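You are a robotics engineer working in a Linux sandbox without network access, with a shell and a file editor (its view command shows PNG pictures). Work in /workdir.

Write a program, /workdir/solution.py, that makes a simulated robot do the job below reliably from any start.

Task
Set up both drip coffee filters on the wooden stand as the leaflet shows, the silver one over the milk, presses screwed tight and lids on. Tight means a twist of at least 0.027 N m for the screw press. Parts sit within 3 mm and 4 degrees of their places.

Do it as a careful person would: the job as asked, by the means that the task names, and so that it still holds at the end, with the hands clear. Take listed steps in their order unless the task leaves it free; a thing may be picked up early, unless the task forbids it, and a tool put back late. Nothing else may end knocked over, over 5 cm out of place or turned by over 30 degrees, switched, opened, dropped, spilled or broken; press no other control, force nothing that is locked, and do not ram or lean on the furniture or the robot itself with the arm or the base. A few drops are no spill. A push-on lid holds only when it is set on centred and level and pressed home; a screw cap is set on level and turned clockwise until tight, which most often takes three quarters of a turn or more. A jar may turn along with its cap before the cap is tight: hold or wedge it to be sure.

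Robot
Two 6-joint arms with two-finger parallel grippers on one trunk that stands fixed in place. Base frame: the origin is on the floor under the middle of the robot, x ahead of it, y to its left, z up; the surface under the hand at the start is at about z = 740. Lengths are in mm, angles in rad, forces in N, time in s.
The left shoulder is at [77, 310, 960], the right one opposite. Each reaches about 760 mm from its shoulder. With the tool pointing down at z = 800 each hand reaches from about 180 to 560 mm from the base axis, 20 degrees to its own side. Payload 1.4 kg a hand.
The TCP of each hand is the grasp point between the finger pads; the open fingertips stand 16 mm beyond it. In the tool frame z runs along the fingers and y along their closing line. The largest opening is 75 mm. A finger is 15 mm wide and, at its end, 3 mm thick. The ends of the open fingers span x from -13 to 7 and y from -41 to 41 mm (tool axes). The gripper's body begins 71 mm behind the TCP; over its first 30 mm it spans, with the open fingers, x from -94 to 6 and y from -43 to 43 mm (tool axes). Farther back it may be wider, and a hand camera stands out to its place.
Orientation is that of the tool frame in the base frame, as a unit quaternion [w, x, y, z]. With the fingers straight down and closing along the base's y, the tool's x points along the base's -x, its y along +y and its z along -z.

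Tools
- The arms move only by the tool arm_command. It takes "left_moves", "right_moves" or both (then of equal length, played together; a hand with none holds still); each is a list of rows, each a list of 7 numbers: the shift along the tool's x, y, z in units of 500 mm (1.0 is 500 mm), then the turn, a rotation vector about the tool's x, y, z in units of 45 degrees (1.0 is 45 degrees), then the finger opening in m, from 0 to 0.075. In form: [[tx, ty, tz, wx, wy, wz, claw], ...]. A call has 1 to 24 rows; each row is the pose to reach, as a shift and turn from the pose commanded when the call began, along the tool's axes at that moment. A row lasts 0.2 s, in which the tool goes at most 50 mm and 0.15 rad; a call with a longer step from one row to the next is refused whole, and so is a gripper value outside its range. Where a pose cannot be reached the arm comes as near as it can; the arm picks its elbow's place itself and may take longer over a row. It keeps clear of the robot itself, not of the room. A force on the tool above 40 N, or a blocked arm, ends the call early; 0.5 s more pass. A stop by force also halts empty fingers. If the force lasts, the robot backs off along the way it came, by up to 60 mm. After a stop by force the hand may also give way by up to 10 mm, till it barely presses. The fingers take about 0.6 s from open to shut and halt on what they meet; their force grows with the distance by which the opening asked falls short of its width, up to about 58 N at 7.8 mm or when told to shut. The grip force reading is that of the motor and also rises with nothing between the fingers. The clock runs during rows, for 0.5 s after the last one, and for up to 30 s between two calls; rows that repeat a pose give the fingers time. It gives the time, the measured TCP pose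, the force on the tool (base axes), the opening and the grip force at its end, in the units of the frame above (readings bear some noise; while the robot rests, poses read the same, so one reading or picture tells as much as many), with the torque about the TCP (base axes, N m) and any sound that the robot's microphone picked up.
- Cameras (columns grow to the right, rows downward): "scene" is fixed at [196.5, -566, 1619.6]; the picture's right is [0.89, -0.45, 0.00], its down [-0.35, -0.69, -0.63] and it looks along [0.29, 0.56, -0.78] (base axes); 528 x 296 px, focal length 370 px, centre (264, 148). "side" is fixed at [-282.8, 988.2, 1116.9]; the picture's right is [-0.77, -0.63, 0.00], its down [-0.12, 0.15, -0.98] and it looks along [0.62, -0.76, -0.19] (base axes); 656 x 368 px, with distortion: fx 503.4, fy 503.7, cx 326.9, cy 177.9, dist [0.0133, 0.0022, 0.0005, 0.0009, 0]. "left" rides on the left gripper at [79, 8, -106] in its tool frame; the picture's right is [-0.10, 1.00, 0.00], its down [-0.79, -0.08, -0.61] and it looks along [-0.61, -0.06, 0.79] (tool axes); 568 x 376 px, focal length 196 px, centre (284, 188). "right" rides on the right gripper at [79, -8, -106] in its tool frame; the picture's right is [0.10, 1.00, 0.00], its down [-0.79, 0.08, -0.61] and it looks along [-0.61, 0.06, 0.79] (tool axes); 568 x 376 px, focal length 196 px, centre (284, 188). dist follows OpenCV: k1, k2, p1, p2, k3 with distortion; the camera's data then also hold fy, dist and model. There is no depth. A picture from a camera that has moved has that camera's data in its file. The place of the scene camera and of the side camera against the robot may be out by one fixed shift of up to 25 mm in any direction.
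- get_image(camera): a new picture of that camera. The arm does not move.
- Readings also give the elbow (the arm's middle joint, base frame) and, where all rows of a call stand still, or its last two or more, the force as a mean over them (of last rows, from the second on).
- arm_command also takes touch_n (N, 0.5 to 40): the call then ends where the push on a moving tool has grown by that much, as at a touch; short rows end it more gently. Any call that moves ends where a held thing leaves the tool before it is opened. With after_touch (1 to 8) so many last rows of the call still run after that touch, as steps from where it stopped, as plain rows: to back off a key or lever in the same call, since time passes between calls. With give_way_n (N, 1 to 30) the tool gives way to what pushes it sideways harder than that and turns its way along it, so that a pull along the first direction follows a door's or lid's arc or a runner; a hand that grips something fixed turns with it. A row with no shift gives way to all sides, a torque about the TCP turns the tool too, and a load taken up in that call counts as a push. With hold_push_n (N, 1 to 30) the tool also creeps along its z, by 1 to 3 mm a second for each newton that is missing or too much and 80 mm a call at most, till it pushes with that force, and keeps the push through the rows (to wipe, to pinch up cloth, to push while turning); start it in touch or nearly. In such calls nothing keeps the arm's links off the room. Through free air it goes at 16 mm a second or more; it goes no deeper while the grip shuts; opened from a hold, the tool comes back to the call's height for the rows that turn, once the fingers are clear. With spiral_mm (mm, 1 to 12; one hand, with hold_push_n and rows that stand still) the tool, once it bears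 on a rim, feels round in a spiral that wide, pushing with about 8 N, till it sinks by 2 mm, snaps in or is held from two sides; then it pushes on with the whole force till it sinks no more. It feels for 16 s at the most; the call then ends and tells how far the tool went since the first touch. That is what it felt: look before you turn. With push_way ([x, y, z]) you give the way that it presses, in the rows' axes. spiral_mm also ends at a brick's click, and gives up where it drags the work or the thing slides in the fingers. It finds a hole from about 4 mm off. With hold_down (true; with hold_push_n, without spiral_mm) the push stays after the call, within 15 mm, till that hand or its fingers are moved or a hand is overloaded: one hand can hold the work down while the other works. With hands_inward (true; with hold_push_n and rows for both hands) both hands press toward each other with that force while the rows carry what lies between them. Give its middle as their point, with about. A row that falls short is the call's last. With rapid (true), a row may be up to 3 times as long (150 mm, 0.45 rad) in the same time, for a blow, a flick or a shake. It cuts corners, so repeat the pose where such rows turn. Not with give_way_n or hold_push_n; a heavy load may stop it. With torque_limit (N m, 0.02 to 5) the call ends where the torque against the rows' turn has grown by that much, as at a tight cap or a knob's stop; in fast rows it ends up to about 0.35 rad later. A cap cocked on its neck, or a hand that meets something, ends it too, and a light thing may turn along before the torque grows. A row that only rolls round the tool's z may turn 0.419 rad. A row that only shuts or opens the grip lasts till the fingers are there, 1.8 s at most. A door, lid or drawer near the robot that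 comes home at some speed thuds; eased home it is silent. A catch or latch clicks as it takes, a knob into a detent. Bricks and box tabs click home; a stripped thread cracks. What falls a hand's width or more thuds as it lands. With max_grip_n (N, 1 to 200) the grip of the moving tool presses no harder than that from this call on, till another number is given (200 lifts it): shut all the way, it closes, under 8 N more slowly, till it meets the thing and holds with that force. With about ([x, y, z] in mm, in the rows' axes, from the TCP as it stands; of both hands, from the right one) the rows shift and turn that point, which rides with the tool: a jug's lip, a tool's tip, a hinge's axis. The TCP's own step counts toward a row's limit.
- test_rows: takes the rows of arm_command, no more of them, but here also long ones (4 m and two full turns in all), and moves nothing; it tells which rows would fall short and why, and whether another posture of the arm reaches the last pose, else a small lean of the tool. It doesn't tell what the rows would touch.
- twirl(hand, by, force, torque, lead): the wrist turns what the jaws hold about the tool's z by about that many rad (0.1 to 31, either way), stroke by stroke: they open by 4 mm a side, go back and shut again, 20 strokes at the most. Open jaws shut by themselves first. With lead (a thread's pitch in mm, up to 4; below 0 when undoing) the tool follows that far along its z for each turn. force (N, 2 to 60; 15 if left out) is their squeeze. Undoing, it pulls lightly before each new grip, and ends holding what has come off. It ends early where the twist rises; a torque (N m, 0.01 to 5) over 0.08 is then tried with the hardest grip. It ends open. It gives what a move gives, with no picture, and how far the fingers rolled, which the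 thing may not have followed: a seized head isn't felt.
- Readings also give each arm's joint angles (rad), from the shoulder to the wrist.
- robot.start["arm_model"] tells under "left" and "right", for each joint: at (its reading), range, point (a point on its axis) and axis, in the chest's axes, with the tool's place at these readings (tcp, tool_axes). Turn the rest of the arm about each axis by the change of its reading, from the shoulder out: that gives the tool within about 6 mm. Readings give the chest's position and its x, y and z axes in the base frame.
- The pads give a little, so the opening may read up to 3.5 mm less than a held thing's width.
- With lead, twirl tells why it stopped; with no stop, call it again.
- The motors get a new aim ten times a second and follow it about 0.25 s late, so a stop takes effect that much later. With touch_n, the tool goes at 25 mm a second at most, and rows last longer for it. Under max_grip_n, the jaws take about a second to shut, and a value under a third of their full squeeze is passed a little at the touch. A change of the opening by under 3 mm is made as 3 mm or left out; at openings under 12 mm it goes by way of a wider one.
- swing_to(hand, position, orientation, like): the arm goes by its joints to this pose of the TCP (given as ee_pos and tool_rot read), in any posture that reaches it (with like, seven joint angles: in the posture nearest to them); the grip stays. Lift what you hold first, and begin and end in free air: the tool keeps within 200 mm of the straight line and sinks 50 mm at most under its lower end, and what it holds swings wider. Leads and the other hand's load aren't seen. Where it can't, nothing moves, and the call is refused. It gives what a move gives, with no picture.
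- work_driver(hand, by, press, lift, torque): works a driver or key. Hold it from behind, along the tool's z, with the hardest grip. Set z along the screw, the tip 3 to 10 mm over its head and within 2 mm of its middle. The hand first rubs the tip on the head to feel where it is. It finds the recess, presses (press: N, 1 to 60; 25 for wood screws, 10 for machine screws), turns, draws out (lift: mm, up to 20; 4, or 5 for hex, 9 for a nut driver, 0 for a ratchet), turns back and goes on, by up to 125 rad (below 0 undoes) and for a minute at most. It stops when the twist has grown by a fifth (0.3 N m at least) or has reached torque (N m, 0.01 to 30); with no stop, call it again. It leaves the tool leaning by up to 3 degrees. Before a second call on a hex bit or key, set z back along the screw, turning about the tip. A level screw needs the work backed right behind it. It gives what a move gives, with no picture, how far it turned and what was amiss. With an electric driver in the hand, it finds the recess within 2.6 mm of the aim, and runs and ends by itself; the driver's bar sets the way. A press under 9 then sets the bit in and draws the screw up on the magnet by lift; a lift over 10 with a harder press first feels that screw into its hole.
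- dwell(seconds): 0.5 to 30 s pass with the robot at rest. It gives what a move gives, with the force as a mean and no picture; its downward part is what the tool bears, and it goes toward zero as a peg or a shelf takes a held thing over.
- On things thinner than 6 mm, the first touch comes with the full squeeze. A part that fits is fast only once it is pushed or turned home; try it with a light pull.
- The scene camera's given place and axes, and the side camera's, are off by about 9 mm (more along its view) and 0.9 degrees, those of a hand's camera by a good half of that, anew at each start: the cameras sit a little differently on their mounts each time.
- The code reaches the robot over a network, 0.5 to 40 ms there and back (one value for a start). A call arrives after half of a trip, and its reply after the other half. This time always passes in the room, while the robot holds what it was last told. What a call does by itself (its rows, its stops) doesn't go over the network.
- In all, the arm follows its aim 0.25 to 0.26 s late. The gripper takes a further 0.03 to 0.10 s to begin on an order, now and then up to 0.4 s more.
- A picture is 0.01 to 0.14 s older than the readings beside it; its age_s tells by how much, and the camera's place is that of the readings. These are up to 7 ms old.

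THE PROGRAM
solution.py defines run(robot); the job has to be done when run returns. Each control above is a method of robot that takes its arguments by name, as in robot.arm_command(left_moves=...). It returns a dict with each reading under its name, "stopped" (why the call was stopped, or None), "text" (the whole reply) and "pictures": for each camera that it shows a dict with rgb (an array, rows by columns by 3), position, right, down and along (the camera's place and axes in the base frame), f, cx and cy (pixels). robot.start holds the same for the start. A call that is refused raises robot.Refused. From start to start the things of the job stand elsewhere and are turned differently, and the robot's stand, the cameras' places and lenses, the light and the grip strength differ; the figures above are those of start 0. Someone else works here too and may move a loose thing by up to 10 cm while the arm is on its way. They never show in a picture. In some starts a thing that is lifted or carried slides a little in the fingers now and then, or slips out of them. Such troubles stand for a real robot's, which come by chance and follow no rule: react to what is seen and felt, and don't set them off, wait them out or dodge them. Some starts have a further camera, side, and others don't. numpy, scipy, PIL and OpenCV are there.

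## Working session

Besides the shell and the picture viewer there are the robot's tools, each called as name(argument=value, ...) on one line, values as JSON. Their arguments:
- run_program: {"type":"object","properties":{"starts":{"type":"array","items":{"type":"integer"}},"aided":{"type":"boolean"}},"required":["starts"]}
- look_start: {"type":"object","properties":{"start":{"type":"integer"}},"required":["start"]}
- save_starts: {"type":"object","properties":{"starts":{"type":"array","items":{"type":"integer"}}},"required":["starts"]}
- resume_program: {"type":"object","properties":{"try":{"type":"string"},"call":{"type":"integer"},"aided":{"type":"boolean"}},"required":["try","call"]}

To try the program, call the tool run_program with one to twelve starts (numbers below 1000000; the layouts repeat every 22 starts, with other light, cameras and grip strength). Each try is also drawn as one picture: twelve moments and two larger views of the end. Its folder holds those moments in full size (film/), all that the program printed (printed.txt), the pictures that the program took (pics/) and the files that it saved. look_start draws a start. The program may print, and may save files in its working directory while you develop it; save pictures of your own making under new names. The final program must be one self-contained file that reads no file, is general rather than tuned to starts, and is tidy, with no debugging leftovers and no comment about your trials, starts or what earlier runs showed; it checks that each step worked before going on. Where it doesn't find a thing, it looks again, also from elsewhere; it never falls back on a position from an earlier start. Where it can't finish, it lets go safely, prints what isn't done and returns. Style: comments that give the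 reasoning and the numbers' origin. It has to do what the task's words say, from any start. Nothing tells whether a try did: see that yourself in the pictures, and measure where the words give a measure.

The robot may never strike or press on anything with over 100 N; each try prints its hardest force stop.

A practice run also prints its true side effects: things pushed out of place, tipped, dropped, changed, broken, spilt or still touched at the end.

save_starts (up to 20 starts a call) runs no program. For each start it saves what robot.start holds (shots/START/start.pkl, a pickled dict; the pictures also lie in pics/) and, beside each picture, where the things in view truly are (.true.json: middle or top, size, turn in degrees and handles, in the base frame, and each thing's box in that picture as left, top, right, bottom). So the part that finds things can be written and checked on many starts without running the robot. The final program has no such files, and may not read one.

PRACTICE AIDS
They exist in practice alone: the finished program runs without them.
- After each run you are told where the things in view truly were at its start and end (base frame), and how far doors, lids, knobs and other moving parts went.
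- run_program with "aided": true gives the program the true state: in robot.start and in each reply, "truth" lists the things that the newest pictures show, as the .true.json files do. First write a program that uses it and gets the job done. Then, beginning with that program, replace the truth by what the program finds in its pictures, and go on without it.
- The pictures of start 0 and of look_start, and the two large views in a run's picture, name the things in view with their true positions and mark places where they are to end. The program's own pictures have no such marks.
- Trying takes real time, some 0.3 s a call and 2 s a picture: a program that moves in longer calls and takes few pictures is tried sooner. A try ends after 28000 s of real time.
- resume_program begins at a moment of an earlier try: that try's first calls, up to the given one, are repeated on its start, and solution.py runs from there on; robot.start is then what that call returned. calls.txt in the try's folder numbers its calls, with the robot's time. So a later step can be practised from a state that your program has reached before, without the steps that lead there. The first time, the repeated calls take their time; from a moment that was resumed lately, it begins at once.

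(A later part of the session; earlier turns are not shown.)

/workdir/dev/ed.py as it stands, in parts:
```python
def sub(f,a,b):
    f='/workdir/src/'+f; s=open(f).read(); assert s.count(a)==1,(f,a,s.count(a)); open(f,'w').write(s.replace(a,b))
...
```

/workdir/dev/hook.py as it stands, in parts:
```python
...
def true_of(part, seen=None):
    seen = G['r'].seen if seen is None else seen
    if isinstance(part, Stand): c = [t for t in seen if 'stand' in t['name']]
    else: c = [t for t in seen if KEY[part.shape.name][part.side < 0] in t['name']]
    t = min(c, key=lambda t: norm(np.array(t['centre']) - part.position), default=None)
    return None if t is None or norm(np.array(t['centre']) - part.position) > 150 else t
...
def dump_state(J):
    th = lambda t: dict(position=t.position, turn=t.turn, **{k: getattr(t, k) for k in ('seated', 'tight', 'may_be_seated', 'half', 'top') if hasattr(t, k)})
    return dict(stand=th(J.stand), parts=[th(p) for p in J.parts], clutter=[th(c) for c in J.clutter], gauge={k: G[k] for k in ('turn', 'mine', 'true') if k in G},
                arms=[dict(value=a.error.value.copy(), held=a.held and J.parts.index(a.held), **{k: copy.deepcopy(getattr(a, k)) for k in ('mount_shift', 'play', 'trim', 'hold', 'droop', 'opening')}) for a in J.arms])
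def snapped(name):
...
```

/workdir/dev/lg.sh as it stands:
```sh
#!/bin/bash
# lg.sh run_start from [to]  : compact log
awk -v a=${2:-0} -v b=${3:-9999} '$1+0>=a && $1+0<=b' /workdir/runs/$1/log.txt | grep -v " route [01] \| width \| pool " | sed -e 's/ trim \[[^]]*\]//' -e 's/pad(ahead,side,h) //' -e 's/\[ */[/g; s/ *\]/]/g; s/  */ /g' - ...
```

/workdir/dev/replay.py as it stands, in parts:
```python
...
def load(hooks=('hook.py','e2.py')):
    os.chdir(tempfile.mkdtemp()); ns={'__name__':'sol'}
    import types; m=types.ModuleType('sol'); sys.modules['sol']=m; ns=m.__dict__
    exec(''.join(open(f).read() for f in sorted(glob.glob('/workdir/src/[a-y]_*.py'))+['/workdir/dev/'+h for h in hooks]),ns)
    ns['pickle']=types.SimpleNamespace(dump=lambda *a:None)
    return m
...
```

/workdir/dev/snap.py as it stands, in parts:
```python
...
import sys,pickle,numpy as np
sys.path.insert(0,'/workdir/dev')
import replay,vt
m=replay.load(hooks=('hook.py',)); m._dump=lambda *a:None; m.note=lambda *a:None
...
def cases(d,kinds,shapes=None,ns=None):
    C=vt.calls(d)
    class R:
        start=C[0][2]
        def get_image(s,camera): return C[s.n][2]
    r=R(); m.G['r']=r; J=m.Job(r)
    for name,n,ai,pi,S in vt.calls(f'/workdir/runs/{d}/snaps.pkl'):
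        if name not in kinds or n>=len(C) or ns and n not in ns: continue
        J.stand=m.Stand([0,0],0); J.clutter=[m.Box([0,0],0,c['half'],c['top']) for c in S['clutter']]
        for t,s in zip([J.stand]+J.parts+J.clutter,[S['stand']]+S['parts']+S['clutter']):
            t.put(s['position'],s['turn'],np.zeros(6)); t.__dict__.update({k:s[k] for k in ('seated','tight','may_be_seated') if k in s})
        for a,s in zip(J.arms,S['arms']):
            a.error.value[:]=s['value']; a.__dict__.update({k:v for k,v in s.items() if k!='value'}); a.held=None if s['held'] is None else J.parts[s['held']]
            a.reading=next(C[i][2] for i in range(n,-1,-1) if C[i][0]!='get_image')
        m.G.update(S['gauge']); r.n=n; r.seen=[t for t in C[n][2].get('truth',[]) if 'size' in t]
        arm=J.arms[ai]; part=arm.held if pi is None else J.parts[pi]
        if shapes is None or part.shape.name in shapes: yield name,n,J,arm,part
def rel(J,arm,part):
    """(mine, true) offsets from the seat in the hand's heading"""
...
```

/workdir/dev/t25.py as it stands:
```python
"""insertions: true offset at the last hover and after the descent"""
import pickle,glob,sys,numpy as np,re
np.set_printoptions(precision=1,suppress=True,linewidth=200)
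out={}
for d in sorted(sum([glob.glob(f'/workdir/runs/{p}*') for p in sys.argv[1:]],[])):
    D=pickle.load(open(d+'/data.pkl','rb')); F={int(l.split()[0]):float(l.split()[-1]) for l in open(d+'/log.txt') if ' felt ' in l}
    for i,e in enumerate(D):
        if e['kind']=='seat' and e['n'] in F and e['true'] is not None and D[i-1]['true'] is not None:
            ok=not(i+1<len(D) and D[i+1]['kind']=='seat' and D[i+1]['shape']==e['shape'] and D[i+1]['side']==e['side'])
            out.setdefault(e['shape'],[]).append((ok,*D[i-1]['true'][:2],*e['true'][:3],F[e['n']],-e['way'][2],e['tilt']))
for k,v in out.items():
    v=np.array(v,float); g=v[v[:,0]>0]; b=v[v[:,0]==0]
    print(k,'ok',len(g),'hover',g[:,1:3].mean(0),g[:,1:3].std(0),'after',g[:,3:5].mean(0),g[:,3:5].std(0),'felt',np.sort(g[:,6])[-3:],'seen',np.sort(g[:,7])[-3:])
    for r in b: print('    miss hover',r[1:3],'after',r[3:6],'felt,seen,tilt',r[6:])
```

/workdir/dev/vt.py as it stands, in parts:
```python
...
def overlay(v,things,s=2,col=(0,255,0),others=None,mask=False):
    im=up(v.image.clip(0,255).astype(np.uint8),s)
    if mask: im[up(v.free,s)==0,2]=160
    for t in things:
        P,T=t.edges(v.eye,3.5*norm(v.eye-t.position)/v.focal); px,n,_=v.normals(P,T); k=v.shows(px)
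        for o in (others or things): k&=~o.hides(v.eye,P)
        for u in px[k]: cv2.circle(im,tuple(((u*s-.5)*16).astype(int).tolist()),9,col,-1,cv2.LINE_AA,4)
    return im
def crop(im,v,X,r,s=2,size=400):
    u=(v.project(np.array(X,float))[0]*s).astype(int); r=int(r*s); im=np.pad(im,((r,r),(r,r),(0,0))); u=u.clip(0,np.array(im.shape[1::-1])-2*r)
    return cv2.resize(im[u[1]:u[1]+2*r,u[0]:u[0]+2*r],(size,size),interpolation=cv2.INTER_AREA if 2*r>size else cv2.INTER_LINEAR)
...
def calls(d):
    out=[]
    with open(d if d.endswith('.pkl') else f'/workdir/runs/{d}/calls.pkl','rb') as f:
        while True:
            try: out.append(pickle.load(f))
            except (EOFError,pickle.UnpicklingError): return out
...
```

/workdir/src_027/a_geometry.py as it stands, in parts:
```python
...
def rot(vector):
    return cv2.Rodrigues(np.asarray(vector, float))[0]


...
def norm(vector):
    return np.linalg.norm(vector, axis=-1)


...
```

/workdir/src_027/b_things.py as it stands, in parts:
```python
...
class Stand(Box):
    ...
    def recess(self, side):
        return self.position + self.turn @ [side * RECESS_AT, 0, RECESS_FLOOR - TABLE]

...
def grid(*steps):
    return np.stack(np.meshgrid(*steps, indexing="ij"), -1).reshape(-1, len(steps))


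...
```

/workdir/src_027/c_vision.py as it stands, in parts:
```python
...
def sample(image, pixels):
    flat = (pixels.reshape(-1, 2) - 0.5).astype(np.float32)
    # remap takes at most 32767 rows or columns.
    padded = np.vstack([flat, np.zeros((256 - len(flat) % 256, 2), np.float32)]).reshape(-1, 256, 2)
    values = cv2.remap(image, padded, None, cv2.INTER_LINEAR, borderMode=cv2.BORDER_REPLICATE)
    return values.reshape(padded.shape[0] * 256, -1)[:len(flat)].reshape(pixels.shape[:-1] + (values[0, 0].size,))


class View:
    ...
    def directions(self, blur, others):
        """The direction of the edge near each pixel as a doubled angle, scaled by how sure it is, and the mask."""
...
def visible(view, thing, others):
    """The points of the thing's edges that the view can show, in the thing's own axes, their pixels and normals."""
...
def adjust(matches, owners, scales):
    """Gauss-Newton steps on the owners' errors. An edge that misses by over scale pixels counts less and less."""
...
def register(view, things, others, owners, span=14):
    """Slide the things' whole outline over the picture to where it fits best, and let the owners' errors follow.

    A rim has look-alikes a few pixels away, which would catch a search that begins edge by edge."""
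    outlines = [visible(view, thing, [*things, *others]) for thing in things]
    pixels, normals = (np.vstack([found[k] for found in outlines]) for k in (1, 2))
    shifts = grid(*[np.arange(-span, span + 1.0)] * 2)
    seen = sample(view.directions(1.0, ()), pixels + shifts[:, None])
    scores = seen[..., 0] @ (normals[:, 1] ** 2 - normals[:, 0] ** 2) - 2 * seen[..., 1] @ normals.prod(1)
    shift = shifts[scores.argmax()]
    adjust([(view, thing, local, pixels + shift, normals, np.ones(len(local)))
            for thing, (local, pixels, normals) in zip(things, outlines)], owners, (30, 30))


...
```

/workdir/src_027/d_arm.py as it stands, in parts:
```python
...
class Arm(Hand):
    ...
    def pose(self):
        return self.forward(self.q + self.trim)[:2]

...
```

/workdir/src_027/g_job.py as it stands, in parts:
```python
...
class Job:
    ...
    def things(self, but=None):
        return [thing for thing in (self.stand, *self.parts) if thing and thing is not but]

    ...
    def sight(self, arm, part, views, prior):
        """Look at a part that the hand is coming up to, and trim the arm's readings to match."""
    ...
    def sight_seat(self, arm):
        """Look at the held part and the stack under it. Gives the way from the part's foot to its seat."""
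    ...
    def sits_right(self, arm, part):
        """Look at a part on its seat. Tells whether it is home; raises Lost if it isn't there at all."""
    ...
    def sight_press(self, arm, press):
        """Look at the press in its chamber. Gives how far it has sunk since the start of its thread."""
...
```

View /workdir/pics/a.png

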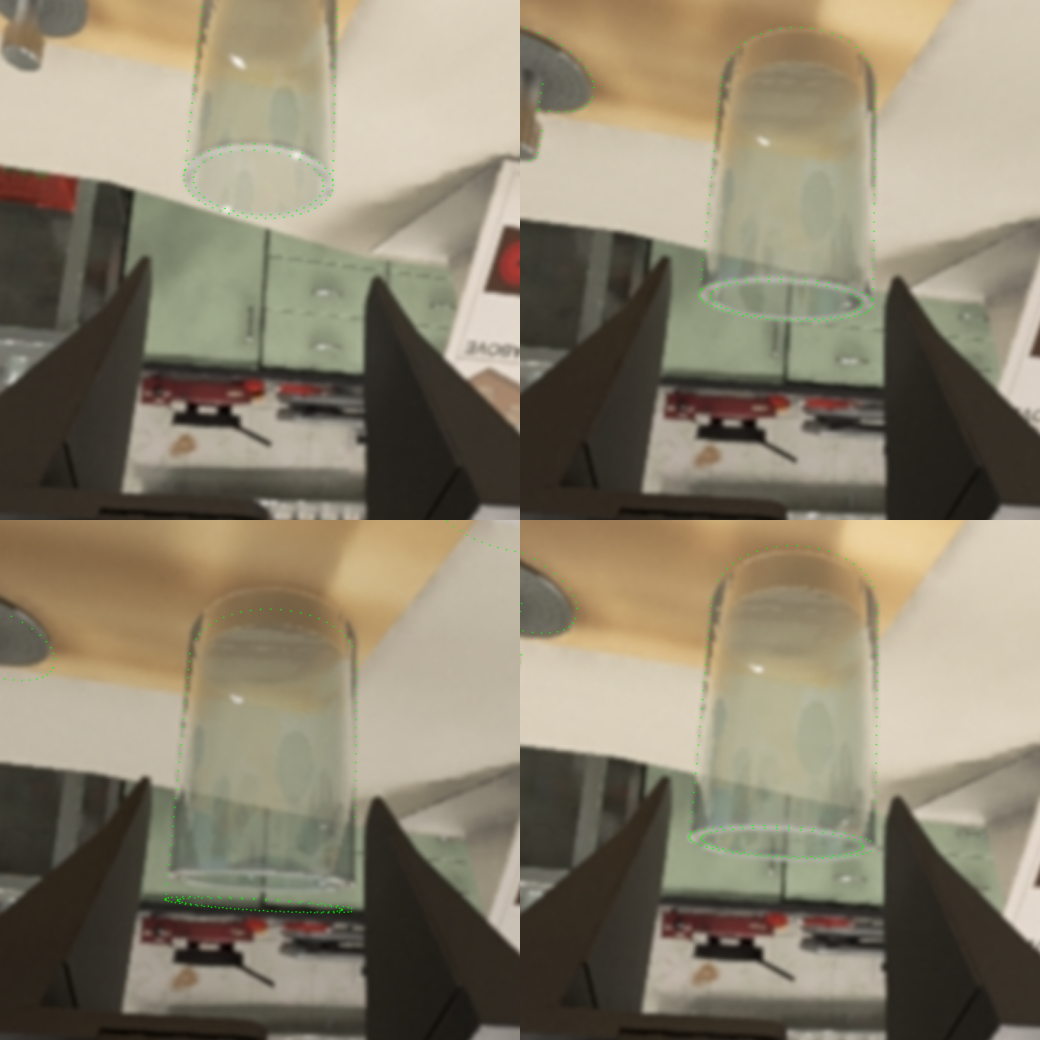

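```bash
cd /workdir && cat > dev/t33.py <<'E'
"""all sights of picks: jump of the TCP's trim between looks, for the current code"""
from snap import *
import glob,os
def run(d,patch=None):
    C=vt.calls(d); out=[]
    for name,n,J,arm,part in cases(d,['sight']):
        views=[]; prior=(part.position,part.turn); r=m.G['r']; o=[]; i=n
        while i<len(C):
            nm,kw,rep=C[i]
            if nm=='get_image':
                r.n=i; before=arm.pose[0]-part.position
                try: J.sight(arm,part,views,prior)
                except m.Lost: o.append((i,-part.agreement,np.zeros(3))); break
                o.append((i,part.agreement,arm.pose[0]-part.position-before))
            elif nm!='arm_command' or kw.get(arm.name+'_moves',[[0]*7])[-1][6]!=part.shape.opening/1000 or len(o)>6: break
            else: arm.reading=rep
            i+=1
        out.append((d,part.shape.name,o))
    return out
if __name__=='__main__':
    res=[]
    for d in sorted(sum([glob.glob(f'/workdir/runs/{p}*') for p in sys.argv[2:]],[])): res+=run(os.path.basename(d))
    pickle.dump(res,open(sys.argv[1],'wb'))
E
cat > dev/t33s.py <<'E'
import pickle,sys,numpy as np
np.set_printoptions(precision=1,suppress=True,linewidth=190)
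R=sum([pickle.load(open(f,'rb')) for f in sys.argv[1:]],[])
for sh in 'glass saucer chamber press lid'.split():
    for k in (0,1,2):
        J=np.array([np.linalg.norm(x[2]) for d,s,o in R if s==sh for x in (o[k:k+1] if k<2 else o[2:]) if x[1]>0]); A=np.array([x[1] for d,s,o in R if s==sh for x in (o[k:k+1] if k<2 else o[2:]) if x[1]>0])
        print(sh,k,len(J),'jump',np.percentile(J,[50,90,100]),'agree',np.percentile(A,[0,10,50])*100,end=' | ')
    print()
for d,s,o in R:
    if any(np.linalg.norm(x[2])>3.5 or x[1]<0 for x in o[1:]) or o[0][1]<0 or np.linalg.norm(o[0][2])>8: print(d[-11:],s,o[0][0],*['%.2f:%.1f'%(x[1],np.linalg.norm(x[2])) for x in o])
E
time (python dev/t33.py /tmp/s1.pkl 025 026_start3[2-6] & python dev/t33.py /tmp/s2.pkl 027 026_start3[7-9] 026_start4; wait); python dev/t33s.py /tmp/s1.pkl /tmp/s2.pkl
```

```text
glass 0 70 jump [1.9 3.3 5.3] agree [49.4 60.3 73. ] | glass 1 70 jump [2.3 3.7 6.2] agree [56.5 64.7 74.5] | glass 2 86 jump [ 1.8  8.4 11.4] agree [42.1 55.4 72.7] | 
saucer 0 60 jump [1.3 2.4 2.9] agree [70.8 77.5 81.7] | saucer 1 60 jump [1.2 2.3 2.9] agree [67.  72.1 79.5] | saucer 2 74 jump [ 1.5  5.4 11.7] agree [37.5 64.7 74.2] | 
chamber 0 51 jump [2.5 3.4 4.6] agree [67.  72.9 82.1] | chamber 1 51 jump [1.4 3.2 4. ] agree [66.9 72.7 81.9] | chamber 2 56 jump [1.  2.3 5.1] agree [41.9 69.9 81.1] | 
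press 0 50 jump [1.5 2.1 3.1] agree [74.2 78.2 86.3] | press 1 47 jump [2.1 3.2 3.8] agree [74.6 77.2 84. ] | press 2 59 jump [1.3 2.9 3.5] agree [68.1 74.2 81. ] | 
lid 0 47 jump [1.  1.8 2.1] agree [86.6 88.  91.4] | lid 1 47 jump [1.5 2.5 3.3] agree [82.5 86.8 90.3] | lid 2 54 jump [1.  1.9 3.2] agree [70.5 82.1 87.8] | 
025_start23 glass 44 0.73:1.1 0.77:0.9 0.82:3.6
025_start23 glass 66 0.80:1.1 0.84:1.3 0.80:3.7
025_start24 press 749 0.88:0.4 -0.15:0.0
025_start25 chamber 175 0.85:3.3 0.90:3.8 0.85:0.9
025_start25 press 417 0.93:1.8 0.87:3.6 0.87:1.4
025_start27 glass 67 0.83:2.0 0.73:4.0 0.79:2.5
025_start29 saucer 94 0.83:0.5 0.73:2.2 0.72:3.7
026_start32 chamber 171 0.84:4.6 0.81:4.0 0.86:2.0 0.86:0.8 0.87:1.2
026_start33 glass 65 0.49:2.5 0.62:5.1 0.54:4.0
026_start33 chamber 201 0.91:4.1 0.88:3.6 0.72:0.9
026_start34 saucer 201 0.88:2.7 0.85:1.0 0.81:0.9 0.79:5.7 0.74:10.7 0.68:11.7 -0.29:0.0
026_start34 saucer 270 0.90:2.8 0.83:0.8 0.80:0.4 0.39:4.6 -0.30:0.0
026_start34 saucer 333 0.83:2.3 0.77:1.3 0.70:0.5 0.73:1.7 0.71:7.0 0.45:8.0 0.37:3.9
026_start34 saucer 403 0.84:1.6 0.81:1.0 0.72:1.1 0.78:4.7 -0.33:0.0
026_start34 saucer 466 0.86:2.5 0.84:2.1 0.74:2.4 0.81:8.1 -0.34:0.0
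026_start34 saucer 529 0.87:1.4 0.83:1.7 0.74:0.9 0.80:6.3 -0.32:0.0
026_start34 saucer 592 0.86:2.0 0.82:0.6 0.75:1.1 -0.27:0.0
026_start34 saucer 652 0.84:2.4 0.83:0.4 0.73:0.6 0.75:6.4 -0.33:0.0
026_start35 glass 72 0.59:1.0 0.68:3.7 0.70:2.7
026_start36 glass 69 0.69:2.4 0.75:4.5 0.80:1.1
026_start36 press 176 -0.13:0.0
026_start36 press 226 0.94:2.0 0.89:0.5 0.84:3.5
026_start36 press 533 0.86:1.2 0.81:3.8 0.76:1.7
026_start37 glass 46 0.61:2.6 0.70:3.0 0.52:7.7 0.67:8.3 0.66:2.3
026_start37 chamber 166 0.79:2.4 0.83:1.2 0.66:5.1 0.70:0.5
026_start37 press 574 0.80:1.1 -0.17:0.0
026_start39 glass 45 0.61:1.2 0.59:6.2 0.59:3.3
027_start34 glass 47 0.62:4.5 0.66:2.3 0.67:3.5
027_start41 glass 68 -0.27:0.0
027_start44 glass 47 0.60:2.3 0.67:3.4 0.52:5.7 0.63:4.6 0.51:7.9 0.62:7.5 0.56:7.8
027_start44 glass 112 0.62:2.1 0.67:2.3 0.57:9.4 0.64:9.5 0.69:1.2 0.59:9.4 0.60:10.0
027_start44 glass 177 0.61:1.3 0.71:1.2 0.50:10.2 0.59:7.9 0.57:8.6 0.55:6.1 0.42:10.0
027_start44 glass 242 0.60:2.0 0.71:0.2 0.56:11.1 0.51:8.1 0.45:11.4
027_start44 glass 328 0.72:2.9 0.75:3.9 0.73:0.9
027_start45 glass 47 0.72:3.9 0.71:1.2 0.77:3.9
027_start45 glass 71 -0.12:0.0
027_start46 chamber 176 0.81:3.3 0.77:3.7 0.77:0.8
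027_start46 press 687 0.88:0.5 -0.07:0.0
027_start47 glass 73 0.57:3.8 0.67:3.8 0.65:1.1
027_start47 glass 134 0.68:3.4 0.62:4.4 0.62:1.2
real	0m18.435s
user	0m30.090s
sys	0m4.055s
```

```bash
cd /workdir && cat > dev/t34.py <<'E'
from t33 import *
import itertools
lam,mode=float(sys.argv[2]),sys.argv[3]
def register(view, things, others, owners, span=14):
    outlines = [m.visible(view, thing, [*things, *others]) for thing in things]
    pixels, normals = (np.vstack([found[k] for found in outlines]) for k in (1, 2))
    shifts = m.grid(*[np.arange(-span, span + 1.0)] * 2)
    seen = m.sample(view.directions(1.0, ()), pixels + shifts[:, None])
    w=np.ones(len(pixels))
    if mode=='d':
        D=m.norm(pixels[:,None]-pixels); w=1/np.exp(-(D/4)**2).sum(1)
    w/=w.sum()
    scores = seen[..., 0] @ (w*(normals[:, 1] ** 2 - normals[:, 0] ** 2)) - 2 * seen[..., 1] @ (w*normals.prod(1))
    scores-=lam*(m.norm(shifts)/10)**2
    shift = shifts[scores.argmax()]
    m.adjust([(view, thing, local, pixels + shift, normals, np.ones(len(local)))
            for thing, (local, pixels, normals) in zip(things, outlines)], owners, (30, 30))
m.register=register
res=[]
for d in sorted(sum([glob.glob(f'/workdir/runs/{p}*') for p in ('025','026','027')],[])): res+=run(os.path.basename(d))
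pickle.dump([r for r in res if not ('026_start34' in r[0] and r[1]=='saucer')],open(sys.argv[1],'wb'))
E
for pair in "0.1,n 0,d" "0.1,d 0.2,d"; do for v in $pair; do python dev/t34.py /tmp/v_$v.pkl ${v%,*} ${v#*,} & done; wait; done; for v in 0.1,n 0,d 0.1,d 0.2,d; do echo == $v; python dev/t33s.py /tmp/v_$v.pkl | grep "^glass\|start44\|start37 glass\|start33 glass\|start39 glass\|start37 cham" | cut -c1-220;  python dev/t33s.py /tmp/v_$v.pkl | grep -c -- " -0"; done
```

```text
== 0.1,n
glass 0 70 jump [1.9 3.2 5.3] agree [49.4 60.  73.2] | glass 1 70 jump [2.2 3.5 5.1] agree [52.2 64.6 74.9] | glass 2 86 jump [1.4 3.4 5.5] agree [50.8 61.1 72.7] | 
026_start33 glass 65 0.49:2.5 0.62:5.1 0.51:3.1
026_start39 glass 45 0.61:1.2 0.52:3.7 0.62:2.3
027_start44 glass 47 0.60:2.3 0.67:3.4 0.52:5.5 0.62:4.5 0.66:1.2 0.59:0.8 0.69:2.7
027_start44 glass 177 0.61:1.4 0.71:1.2 0.70:3.1 0.64:1.4 0.51:4.9 0.64:5.3 0.65:2.2
027_start44 glass 242 0.60:2.0 0.71:0.2 0.68:3.6 0.65:0.7 0.66:1.5
027_start44 glass 328 0.72:2.9 0.75:3.9 0.73:0.9
6
== 0,d
glass 0 70 jump [1.9 3.1 5.3] agree [48.5 60.  72.7] | glass 1 70 jump [2.2 3.5 5.3] agree [53.4 63.7 73.9] | glass 2 86 jump [1.4 3.1 3.9] agree [51.3 63.4 73.3] | 
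026_start33 glass 65 0.48:0.2 0.54:3.8 0.51:3.8
026_start39 glass 45 0.63:2.1 0.53:3.7 0.66:2.9
027_start44 glass 242 0.60:2.0 0.71:0.2 0.68:3.6 0.65:0.7 0.66:1.5
027_start44 glass 328 0.72:2.9 0.75:3.9 0.73:0.9
6
== 0.1,d
glass 0 70 jump [1.9 3.1 5.3] agree [48.5 60.  73. ] | glass 1 70 jump [2.1 3.4 4.2] agree [51.4 63.1 74.6] | glass 2 86 jump [1.4 3.1 5.2] agree [51.  63.4 73.3] | 
026_start33 glass 65 0.48:0.2 0.52:3.1 0.51:5.2
026_start39 glass 45 0.61:1.2 0.52:4.1 0.66:2.6
027_start44 glass 242 0.60:2.0 0.71:0.2 0.68:3.6 0.65:0.7 0.66:1.5
027_start44 glass 328 0.72:2.9 0.75:3.9 0.73:0.9
6
== 0.2,d
glass 0 70 jump [1.9 3.2 5.3] agree [48.5 59.8 73.2] | glass 1 70 jump [2.1 3.4 4.7] agree [52.  62.  74.9] | glass 2 86 jump [1.4 3.  3.9] agree [49.1 63.2 73.3] | 
026_start39 glass 45 0.61:1.2 0.52:3.8 0.65:2.1
027_start44 glass 242 0.60:2.0 0.71:0.2 0.68:3.6 0.65:0.7 0.66:1.5
027_start44 glass 328 0.72:2.9 0.75:3.9 0.73:0.9
6
```

```bash
cd /workdir && cat > dev/t35.py <<'E'
"""errors of sight_seat and sight_press against truth for the current code"""
from snap import *
import glob,os
E={}; lost=[]
for d in sorted(sum([glob.glob(f'/workdir/runs/{p}*') for p in sys.argv[1:]],[])):
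    d=os.path.basename(d)
    for name,n,J,arm,part in cases(d,['sight_seat','sight_press','sits_right']):
        try:
            if name=='sight_seat':
                J.sight_seat(arm); a,b=rel(J,arm,part)
                if b is not None and b[2]>part.shape.entry: E.setdefault(part.shape.name,[]).append(a-b)
            elif name=='sight_press':
                s=J.sight_press(arm,part); t=m.true_of(part); u=m.true_of(part.below)
                if t and u: E.setdefault('sunk',[]).append([s-(u['centre'][2]+11.5-t['centre'][2]),part.agreement,part.below.agreement])
            elif not J.sits_right(arm,part): lost.append((d[-7:],n,'askew'))
        except m.Trouble as e: lost.append((d[-7:],n,name[6:]))
np.set_printoptions(precision=2)
for k,v in E.items(): v=np.array(v); print(k,len(v),'mean',v.mean(0),'sd',v.std(0),'>2.5:',(abs(v)>2.5).sum(0))
print(lost)
E
(python dev/t35.py 025 > /tmp/a.txt & python dev/t35.py 027 > /tmp/b.txt; wait); cat /tmp/a.txt /tmp/b.txt
python - <<'E'
import sys; sys.path.insert(0,'/workdir/dev')
from ed import *
sub('c_vision.py','''    scores = seen[..., 0] @ (normals[:, 1] ** 2 - normals[:, 0] ** 2) - 2 * seen[..., 1] @ normals.prod(1)
    shift = shifts[scores.argmax()]
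''','''    # Points that crowd share their weight, or else a rim seen edge-on would cling to any straight line behind it.
    weights = 1 / np.exp(-(norm(pixels[:, None] - pixels) / 4) ** 2).sum(1)
    scores = (seen[..., 0] * (normals[:, 1] ** 2 - normals[:, 0] ** 2) - 2 * seen[..., 1] * normals.prod(1)) @ weights
    shift = shifts[(scores - 0.05 * weights.sum() * (norm(shifts) / 10) ** 2).argmax()]
''')
E
(python dev/t35.py 025 > /tmp/a.txt & python dev/t35.py 027 > /tmp/b.txt; wait); cat /tmp/a.txt /tmp/b.txt
```

```text
Traceback (most recent call last):
  File "/workdir/dev/t35.py", line 10, in <module>
    J.sight_seat(arm); a,b=rel(J,arm,part)
    ~~~~~~~~~~~~^^^^^
  File "<string>", line 1686, in new
  File "<string>", line 1320, in sight_seat
  File "<string>", line 1271, in measure_hold
TypeError: sol.Job.measure_hold.<locals>.in_view() argument after * must be an iterable, not NoneType
Traceback (most recent call last):
  File "/workdir/dev/t35.py", line 10, in <module>
    J.sight_seat(arm); a,b=rel(J,arm,part)
    ~~~~~~~~~~~~^^^^^
  File "<string>", line 1686, in new
  File "<string>", line 1320, in sight_seat
  File "<string>", line 1271, in measure_hold
TypeError: sol.Job.measure_hold.<locals>.in_view() argument after * must be an iterable, not NoneType
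Traceback (most recent call last):
  File "/workdir/dev/t35.py", line 10, in <module>
    J.sight_seat(arm); a,b=rel(J,arm,part)
    ~~~~~~~~~~~~^^^^^
  File "<string>", line 1688, in new
  File "<string>", line 1322, in sight_seat
  File "<string>", line 1273, in measure_hold
TypeError: sol.Job.measure_hold.<locals>.in_view() argument after * must be an iterable, not NoneType
Traceback (most recent call last):
  File "/workdir/dev/t35.py", line 10, in <module>
    J.sight_seat(arm); a,b=rel(J,arm,part)
    ~~~~~~~~~~~~^^^^^
  File "<string>", line 1688, in new
  File "<string>", line 1322, in sight_seat
  File "<string>", line 1273, in measure_hold
TypeError: sol.Job.measure_hold.<locals>.in_view() argument after * must be an iterable, not NoneType
```

```bash
cd /workdir && for s in 44 46; do echo == $s; W=130 dev/lg.sh 027_start$s | grep -B6 "SETBACK.*press isn't to be" ; done
```

```text
== 44
715 1148s knob miss [1.6 2.3 -1.5]
720 1162s stroke False Tz -0.01 F [0.4 0.9 9.3] w 13.5
726 1171s press a0.49/0.62 sunk -2.2 true -0 rel 65.0 ch 7.0 [416.0, -17.0, 861.0] 0
726 1171s knob miss [1.6 -0. -0.9]
731 1185s stroke False Tz 0.05 F [0.2 1.2 9.5] w 13.5
737 1196s press a0.45/0.63 sunk -1.8 true 0 rel 275.0 ch 7.0 [416.0, -19.0, 861.0] 0
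737 1196s SETBACK the silver press isn't to be seen in its chamber
--
894 1493s knob miss [1.8 0.8 -0.9]
899 1506s stroke False Tz -0.01 F [-0.3 1. 10.1] w 13.5
905 1515s press a0.47/0.61 sunk 1.5 true 4 rel 221.0 ch 1.0 [420.0, -16.0, 861.0] 0
905 1515s knob miss [0.3 -0.8 2.4]
910 1528s stroke False Tz 0.0 F [-0.1 1. 7.3] w 13.5
916 1537s press a0.45/0.67 sunk 1.7 true 4 rel 71.0 ch 1.0 [420.0, -16.0, 861.0] 0
916 1537s SETBACK the silver press isn't to be seen in its chamber
== 46
765 1047s press a0.88/0.68 sunk -0.8 true -0 rel 21.0 ch -88.0 [491.0, -22.0, 861.0] 0
767 1048s press a0.82/0.62 sunk -1.2 true -0 rel 21.0 ch -88.0 [491.0, -22.0, 861.0] 0
770 1053s press a0.47/0.68 sunk -1.2 true -0 rel 21.0 ch -88.0 [491.0, -22.0, 861.0] 0
770 1053s knob miss [-0.2 -0.9 -0.5]
774 1064s stroke False Tz 0.0 F [-0.4 -0.4 8.4] w 13.3
779 1072s press a0.44/0.65 sunk -1.3 true -0 rel 253.0 ch -89.0 [490.0, -22.0, 861.0] 0
779 1072s SETBACK the red press isn't to be seen in its chamber
--
863 1211s knob miss [-1.6 0.2 0.2]
867 1223s stroke False Tz 0.05 F [-0.4 -1. 9.3] w 13.6
872 1230s press a0.53/0.66 sunk 0.2 true 0 rel 98.0 ch -90.0 [490.0, -21.0, 861.0] 0
872 1230s knob miss [-0.6 -0.2 0.3]
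876 1241s stroke False Tz 0.05 F [-0.8 -1.6 7.5] w 13.6
881 1249s press a0.44/0.64 sunk 0.2 true 2 rel 327.0 ch -90.0 [488.0, -21.0, 861.0] 0
881 1249s SETBACK the red press isn't to be seen in its chamber
```

```bash
cd /workdir && sed -i "s/a.held=None if s\['held'\]/a.grasp=s.get('grasp',s['hold']); a.held=None if s['held']/" dev/snap.py && sed -i "s/'trim', 'hold', 'droop'/'trim', 'hold', 'grasp', 'droop'/" dev/hook.py && cp src/c_vision.py /tmp/c_new.py && cp src_027/c_vision.py src/c_vision.py && (python dev/t35.py 025 > /tmp/a.txt & python dev/t35.py 027 > /tmp/b.txt; wait); cat /tmp/a.txt /tmp/b.txt; cp /tmp/c_new.py src/c_vision.py;  (python dev/t35.py 025 > /tmp/a.txt & python dev/t35.py 027 > /tmp/b.txt; wait); cat /tmp/a.txt /tmp/b.txt
cat > dev/t36.py <<'E'
"""overlay of sight_press etc: run n1,n2.."""
from snap import *
import cv2
from vt import crop,overlay
ims=[]
for spec in sys.argv[1:]:
  d,ns=spec.split(':')
  for name,n,J,arm,part in cases(d,['sight_seat','sight_press','sits_right'],ns=list(map(int,ns.split(',')))):
    V=[]; old=m.Arm.look; m.Arm.look=lambda s:(V.append(old(s)),V[-1])[1]
    try: getattr(J,name)(arm,*([] if name=='sight_seat' else [part]))
    except m.Trouble as e: print(e)
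    m.Arm.look=old; v=V[0]; T=[t for t in J.things() if m.norm(t.position-v.position)<170]
    ims.append(crop(overlay(v,T,6),v,part.position+[0,0,10],55,6,520))
while len(ims)%2: ims.append(ims[0]*0)
cv2.imwrite('/workdir/pics/a.png',np.vstack([np.hstack(ims[i:i+2]) for i in range(0,len(ims),2)])[...,::-1])
E
python dev/t36.py 027_start46:767,779 027_start44:737,916
```

```text
glass 86 mean [-0.29 -0.18  1.12] sd [2.04 0.45 1.24] >2.5: [20  0 14]
saucer 39 mean [0.5  0.08 0.8 ] sd [0.78 0.49 0.44] >2.5: [0 0 0]
chamber 44 mean [-0.52 -0.01  0.6 ] sd [0.69 0.44 0.5 ] >2.5: [0 0 0]
press 56 mean [ 1.64  0.18 -0.3 ] sd [2.04 0.38 0.44] >2.5: [20  0  0]
sunk 375 mean [-0.3   0.72  0.81] sd [0.87 0.09 0.07] >2.5: [10  0  0]
lid 73 mean [-0.    0.2   0.74] sd [0.96 0.45 0.68] >2.5: [0 0 0]
[('start22', 670, 'ight'), ('start25', 643, 'askew'), ('start28', 651, 'ight'), ('start28', 655, 'ight'), ('start31', 446, 'press')]
glass 82 mean [0.08 0.07 1.05] sd [1.29 0.47 0.92] >2.5: [6 0 6]
saucer 63 mean [0.33 0.01 0.96] sd [0.95 0.49 0.56] >2.5: [0 0 0]
chamber 53 mean [-0.68 -0.13  0.66] sd [0.78 0.45 0.43] >2.5: [1 0 0]
press 40 mean [ 0.56 -0.07 -0.23] sd [1.36 0.48 0.64] >2.5: [2 0 0]
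sunk 385 mean [-0.28  0.71  0.79] sd [0.71 0.1  0.08] >2.5: [2 0 0]
lid 54 mean [0.95 0.2  0.3 ] sd [0.78 0.54 0.56] >2.5: [1 0 0]
[('start42', 223, 'ight'), ('start42', 225, 'ight'), ('start42', 227, 'ight'), ('start42', 366, 'ight'), ('start42', 368, 'ight'), ('start42', 370, 'ight'), ('start42', 509, 'ight'), ('start42', 511, 'ight'), ('start42', 513, 'ight'), ('start42', 652, 'ight'), ('start42', 654, 'ight'), ('start42', 656, 'ight'), ('start42', 795, 'ight'), ('start42', 797, 'ight'), ('start42', 799, 'ight'), ('start42', 938, 'ight'), ('start42', 940, 'ight'), ('start42', 942, 'ight'), ('start42', 1081, 'ight'), ('start42', 1083, 'ight'), ('start42', 1085, 'ight'), ('start42', 1224, 'ight'), ('start42', 1226, 'ight'), ('start42', 1228, 'ight'), ('start44', 737, 'press'), ('start44', 916, 'press'), ('start44', 1051, 'ight'), ('start44', 1077, 'askew'), ('start45', 788, 'ight'), ('start45', 790, 'ight'), ('start46', 779, 'press'), ('start46', 881, 'press'), ('start48', 153, 'ight'), ('start48', 155, 'ight'), ('start48', 157, 'ight'), ('start48', 295, 'ight'), ('start48', 297, 'ight'), ('start48', 299, 'ight'), ('start48', 437, 'ight'), ('start48', 439, 'ight'), ('start48', 441, 'ight'), ('start48', 579, 'ight'), ('start48', 581, 'ight'), ('start48', 583, 'ight'), ('start48', 721, 'ight'), ('start48', 723, 'ight'), ('start48', 725, 'ight'), ('start48', 863, 'ight'), ('start48', 865, 'ight'), ('start48', 867, 'ight'), ('start48', 1005, 'ight'), ('start48', 1007, 'ight'), ('start48', 1009, 'ight'), ('start48', 1147, 'ight'), ('start48', 1149, 'ight'), ('start48', 1151, 'ight')]
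glass 86 mean [-0.29 -0.17  1.12] sd [2.05 0.45 1.25] >2.5: [20  0 14]
saucer 39 mean [0.47 0.06 0.81] sd [0.8  0.5  0.43] >2.5: [0 0 0]
chamber 44 mean [-0.51 -0.    0.6 ] sd [0.69 0.46 0.51] >2.5: [0 0 0]
press 56 mean [ 1.59  0.18 -0.32] sd [1.98 0.38 0.44] >2.5: [19  0  0]
sunk 375 mean [-0.32  0.72  0.81] sd [0.88 0.09 0.07] >2.5: [11  0  0]
lid 73 mean [-0.08  0.2   0.7 ] sd [0.97 0.45 0.66] >2.5: [0 0 0]
[('start22', 670, 'ight'), ('start25', 643, 'askew'), ('start27', 649, 'askew'), ('start28', 651, 'ight'), ('start28', 655, 'ight'), ('start31', 446, 'press')]
glass 82 mean [0.08 0.07 1.06] sd [1.29 0.47 0.93] >2.5: [6 0 6]
saucer 63 mean [0.33 0.01 0.96] sd [0.95 0.49 0.56] >2.5: [0 0 0]
chamber 53 mean [-0.66 -0.13  0.66] sd [0.77 0.46 0.43] >2.5: [1 0 0]
press 40 mean [ 0.51 -0.08 -0.2 ] sd [1.17 0.5  0.64] >2.5: [2 0 0]
sunk 386 mean [-0.3   0.71  0.79] sd [0.74 0.1  0.08] >2.5: [2 0 0]
lid 54 mean [0.94 0.2  0.28] sd [0.8  0.54 0.55] >2.5: [1 0 0]
[('start42', 223, 'ight'), ('start42', 225, 'ight'), ('start42', 227, 'ight'), ('start42', 366, 'ight'), ('start42', 368, 'ight'), ('start42', 370, 'ight'), ('start42', 509, 'ight'), ('start42', 511, 'ight'), ('start42', 513, 'ight'), ('start42', 652, 'ight'), ('start42', 654, 'ight'), ('start42', 656, 'ight'), ('start42', 795, 'ight'), ('start42', 797, 'ight'), ('start42', 799, 'ight'), ('start42', 938, 'ight'), ('start42', 940, 'ight'), ('start42', 942, 'ight'), ('start42', 1081, 'ight'), ('start42', 1083, 'ight'), ('start42', 1085, 'ight'), ('start42', 1224, 'ight'), ('start42', 1226, 'ight'), ('start42', 1228, 'ight'), ('start44', 916, 'press'), ('start44', 1051, 'ight'), ('start44', 1077, 'askew'), ('start45', 788, 'ight'), ('start45', 790, 'ight'), ('start46', 779, 'press'), ('start46', 881, 'press'), ('start48',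 153, 'ight'), ('start48', 155, 'ight'), ('start48', 157, 'ight'), ('start48', 295, 'ight'), ('start48', 297, 'ight'), ('start48', 299, 'ight'), ('start48', 437, 'ight'), ('start48', 439, 'ight'), ('start48', 441, 'ight'), ('start48', 579, 'ight'), ('start48', 581, 'ight'), ('start48', 583, 'ight'), ('start48', 721, 'ight'), ('start48', 723, 'ight'), ('start48', 725, 'ight'), ('start48', 863, 'ight'), ('start48', 865, 'ight'), ('start48', 867, 'ight'), ('start48', 1005, 'ight'), ('start48', 1007, 'ight'), ('start48', 1009, 'ight'), ('start48', 1147, 'ight'), ('start48', 1149, 'ight'), ('start48', 1151, 'ight'), ('start49', 658, 'askew')]
the red filter's press isn't to be seen in its chamber
the silver filter's press isn't to be seen in its chamber
```

View /workdir/pics/a.png

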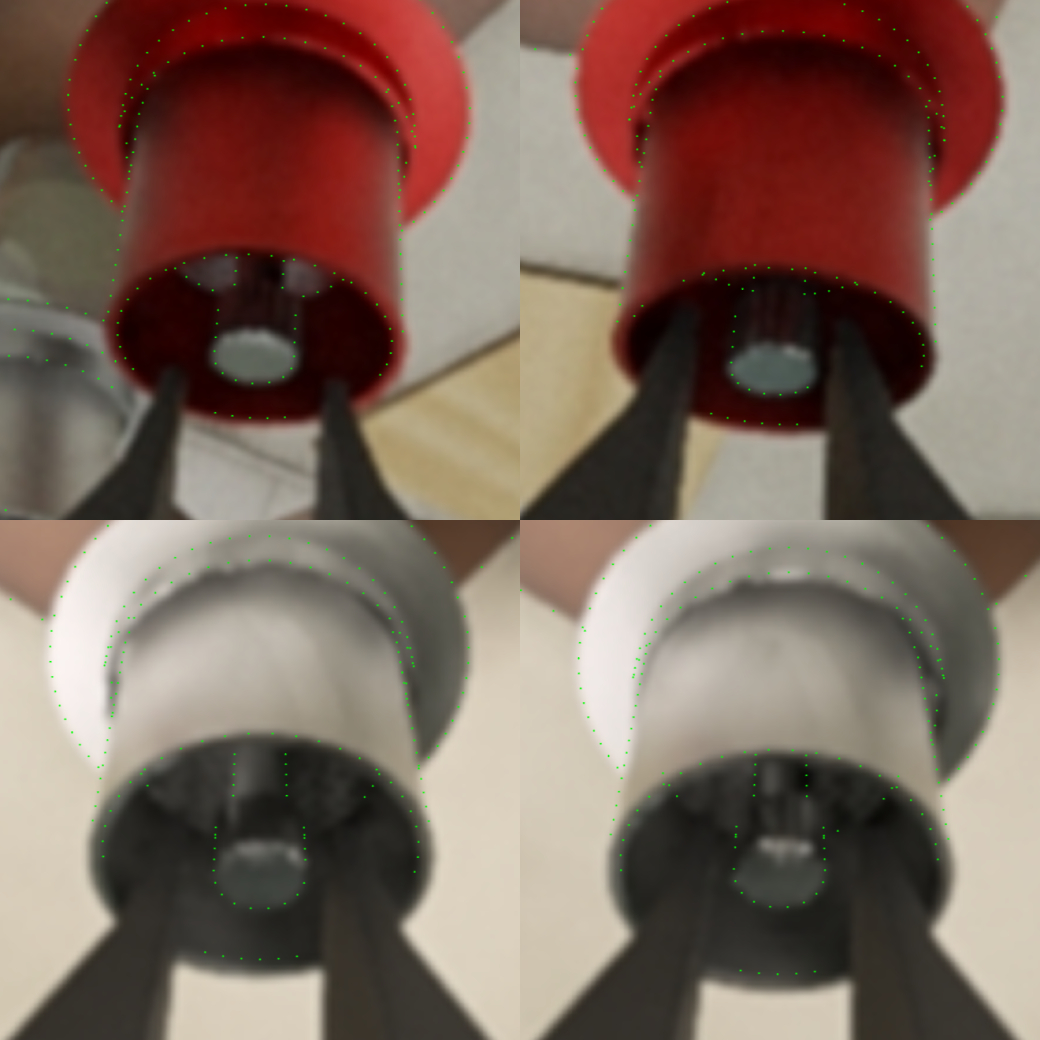

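```bash
cd /workdir && for s in 44 46 47 49 41 34; do echo == $s; grep " centre \| jaws \| screw " runs/027_start$s/log.txt | sed -e 's/(array(//; s/)//g; s/\[ */[/g; s/ *\]/]/g; s/  */ /g; s/, 861.0, 0//; s/ -\?0\.\]/]/' | cut -d' ' -f3- | sed -e 's/^centre/\nC/; s/^jaws/j/; s/\(screw [0-9.]*\) [-0-9.]*/\n\1/' | tr '\n' ' ' | sed -e 's/ C /\nC /g; s/ screw/\nscrew/g'; echo; done
```

```text
== 44

screw 110.0 35 right 
C [-3.1 2.3] true [-3.3, 0.4] j 1.9 [0.8 -0.5] -2.8 j -1.1 [0.8 -0.5] -3.7 j -0.3 [0.8 -0.5] -3.8 
C [0.6 -0.2] true [-0.3, -2.6] 
C [0.6 -0.4] true [-1.3, -2.6] 
screw 150 10 right 
screw 150 10 right 
screw 150 10 right 
C [4. -0.7] true [3.3, -0.4] j 3.2 [-1. 0.2] 1.7 j 0.2 [-1. 0.2] 2.1 
C [0.7 -2.4] true [-0.7, 0.6] j 1.8 [-0.2 1.] -2.5 j 0.6 [-0.2 1.] -4.6 
C [0.3 -0.2] true [0.3, 0.6] 
C [0.3 0.1] true [0.3, 0.6] 
== 46

screw 50.0 40 right 
C [-1.2 2.1] true [-0.9, 2.8] j 0.3 [0.5 -0.9] -3.4 
C [-1.3 -0.6] true [-1.9, -0.2] j -0.3 [0.8 -0.6] -3.8 
C [-0.8 -1.9] true [-0.9, -2.2] j 0.9 [-0. 1.] -2.2 j -1.1 [-0. 1.] 3.8 j 0.4 [-0. 1.] 5.9 
C [-1.3 -1.3] true [-0.9, 2.8] j 0.6 [-0. 1.] -2.0 
C [-1.9 -0.5] true [-1.9, 2.8] j 2.7 [0.8 -0.6] -2.7 j -0.0 [0.8 -0.6] 0.9 
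C [-0.7 -0.2] true [0.1, -1.2] 
screw 130.0 25 right 
screw 130.0 25 right 
screw 130.0 25 right 
C [-2.3 1.9] true [-1.1, 2.2] j 1.9 [0.8 -0.6] -3.4 j -0.3 [0.8 -0.6] -3.6 
C [0.8 0.3] true [0.9, 0.2] 
C [0.9 -0.2] true [0.9, 0.2] 
== 47

screw 110.0 35 left 
C [0. 0.8] true [1.5, 0.5] 
C [0.4 0.5] true [1.5, 0.5] 
screw 150.0 15 left 
C [-0.3 2.6] true [1.5, 2.5] j 1.7 [0.1 -1.] 4.4 j 1.0 [0.1 -1.] 4.3 j 1.0 [0.1 -1.] 4.4 j -0.2 [0.1 -1.] 5.0 
C [1.5 0.6] true [2.5, -0.5] j 1.6 [-1. -0.3] 2.0 j 0.3 [-1. -0.3] 1.9 
C [0.7 0.6] true [1.5, -0.5] 
C [0.8 0.7] true [1.5, -0.5] 
== 49

screw 120.0 25 left 
C [0.8 -0.2] true [-0.4, -0.3] 
C [0.6 -0.1] true [-0.4, -0.3] 
screw 150.0 20 right 
C [1.3 -0.8] true [-0.6, -0.7] j -1.8 [-0.8 0.6] 0.0 j -1.0 [-0.8 0.6] -0.4 j -1.0 [-0.8 0.6] -0.7 j -1.1 [-0.8 0.6] -0.7 
C [-1.9 -0.7] true [-1.6, 1.3] j -0.3 [1. 0.2] 3.2 
C [0.1 0.1] true [-0.6, 1.3] 
C [0.3 0.7] true [-0.6, 1.3] 
== 41

screw 115.0 30 right 
C [-3.9 1.1] true [-4.5, 1.4] j 3.7 [1. -0.3] -5.2 j 1.7 [1. -0.3] -5.0 j 0.6 [1. -0.3] -3.8 
C [-1.6 0.9] true [-1.5, 0.4] j 0.2 [0.9 -0.5] -1.3 
C [-1.2 0.4] true [-1.5, 0.4] j -1.0 [1. -0.3] 1.8 j 0.1 [1. -0.3] 1.9 
C [-0.3 0.4] true [-0.5, 0.4] 
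C [-0.1 0.4] true [-0.5, 0.4] 
screw 150.0 20 left 
C [0.7 -2.1] true [0.5, -3.4] j 2.0 [-0.4 0.9] -1.5 j 0.4 [-0.4 0.9] -3.0 
C [1.7 -0.8] true [0.5, -0.4] j 0.0 [-1. 0.2] -1.9 
C [0.5] true [0.5, -0.4] 
C [0.3 -0.5] true [0.5, -0.4] 
== 34

screw 80.0 35 right 
C [-3.5 1.1] true [-3.8, 0.4] j 2.5 [0.9 -0.4] -3.7 j -0.6 [0.9 -0.4] -0.6 
C [0.5 -0.8] true [1.2, -1.6] 
C [0.7 -1.] true [1.2, -1.6] 
screw 120.0 25 right 
C [-0.4 -3.5] true [0.8, -3.4] j 1.7 [0.1 1.] 1.2 j -0.7 [0.1 1.] 1.3 
C [-0.5 -3.2] true [0.8, 0.6] j -2.2 [0.1 1.] -0.2 j -0.0 [0.1 1.] -0.6 
C [0.2 -0.4] true [0.8, 0.6] 
C [-0.3 -1.] true [0.8, -0.4] 
```

```bash
cd /workdir && cat > dev/t37.py <<'E'
"""lid vs recess from sits_right looks"""
from snap import *
import glob,os
E=[]
for d in sorted(sum([glob.glob(f'/workdir/runs/{p}*') for p in sys.argv[1:]],[])):
    d=os.path.basename(d); C=vt.calls(d); st=[t for c in C for t in c[2].get('truth',[]) if 'stand' in t['name']][-1]
    for name,n,J,arm,part in cases(d,['sits_right'],['lid']):
        try: ok=J.sits_right(arm,part)
        except m.Trouble: continue
        t=m.true_of(part)
        if not ok or not t: continue
        c=np.array(st['centre'][:2]); u=m.rot(m.UP*np.radians(st['yaw']))[:2,0]*60; true=t['centre'][:2]-min(c+u,c-u,key=lambda p:m.norm(p-t['centre'][:2]))
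        Y=m.rot(m.UP*np.arctan2(-arm.pose[1][0,1],arm.pose[1][1,1]))[:2,:2]
        E.append([*((part.position-J.stand.recess(part.side))[:2]-true)@Y,*true@Y,J.stand.agreement,np.degrees(np.arccos(-arm.pose[1][2,2]))])
E=np.array(E); np.set_printoptions(precision=2); print(len(E),E.mean(0),E.std(0)); print(E[m.norm(E[:,:2])>2]); print(np.polyfit(E[:,2],E[:,0],1),np.polyfit(E[:,3],E[:,1],1))
E
python dev/t37.py 025 026 027; python dev/t25.py 025 026 027 2>&1 | tail -12 | cut -c1-200
```

```text
89 [ 0.02 -0.05  1.37 -0.18  0.76 35.03] [0.98 0.76 2.14 1.62 0.15 7.2 ]
[[-1.91  0.76  5.43  0.34  0.73 29.01]
 [-2.91 -0.5   4.71 -1.61  0.82 44.35]
 [-3.02 -0.17  4.69 -1.64  0.81 44.44]
 [ 2.87 -0.16 -1.55  0.82  0.68 31.33]
 [ 1.28 -4.04  0.12  1.75  0.16 44.76]
 [ 1.63  1.6   0.05 -0.57  0.78 30.25]
 [ 2.65 -0.39 -3.24 -1.2   0.89 44.83]]
[-0.27  0.4 ] [-0.16 -0.08]
    miss hover [0. 0.] after [0.9 0.5 0. ] felt,seen,tilt [ 0.3  5.2 41.4]
    miss hover [0. 0.] after [0. 0. 2.] felt,seen,tilt [ 3.3  7.5 48.8]
    miss hover [ 3.6 -0.2] after [5.3 0.8 3. ] felt,seen,tilt [ 1.1  4.5 52.1]
press ok 47 hover [-1.3 -0.2] [1.3 0.6] after [-0.5 -0.1] [1.  0.6] felt [1.  1.2 2.9] seen [24.8 25.7 27.1]
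    miss hover [-6.4  0.2] after [-2.8 -0.2 31. ] felt,seen,tilt [ 6.4 30.2 43.7]
    miss hover [-7.8  0.1] after [-4.2 -0.3 31. ] felt,seen,tilt [ 7.6 30.7 46. ]
lid ok 46 hover [-0.9  0.1] [1.6 0.7] after [0.8 0.1] [1.  0.6] felt [2.5 2.5 2.6] seen [2.7 2.8 3. ]
    miss hover [2.1 0.6] after [5.8 2.6 5. ] felt,seen,tilt [ 7.3  6.4 31.9]
    miss hover [ 1.3 -0.5] after [ 5.8 -0.7  5. ] felt,seen,tilt [ 6.7  6.9 33.1]
    miss hover [ 0.  -1.4] after [ 4.3 -2.7  6. ] felt,seen,tilt [ 8.1  6.1 32.7]
    miss hover [ 2.1 -0.6] after [ 3.6 -2.   5. ] felt,seen,tilt [ 7.4  5.9 33.9]
    miss hover [-5. -1.] after [-0.5 -1.3 -0. ] felt,seen,tilt [ 3.2  4.3 36.5]
```

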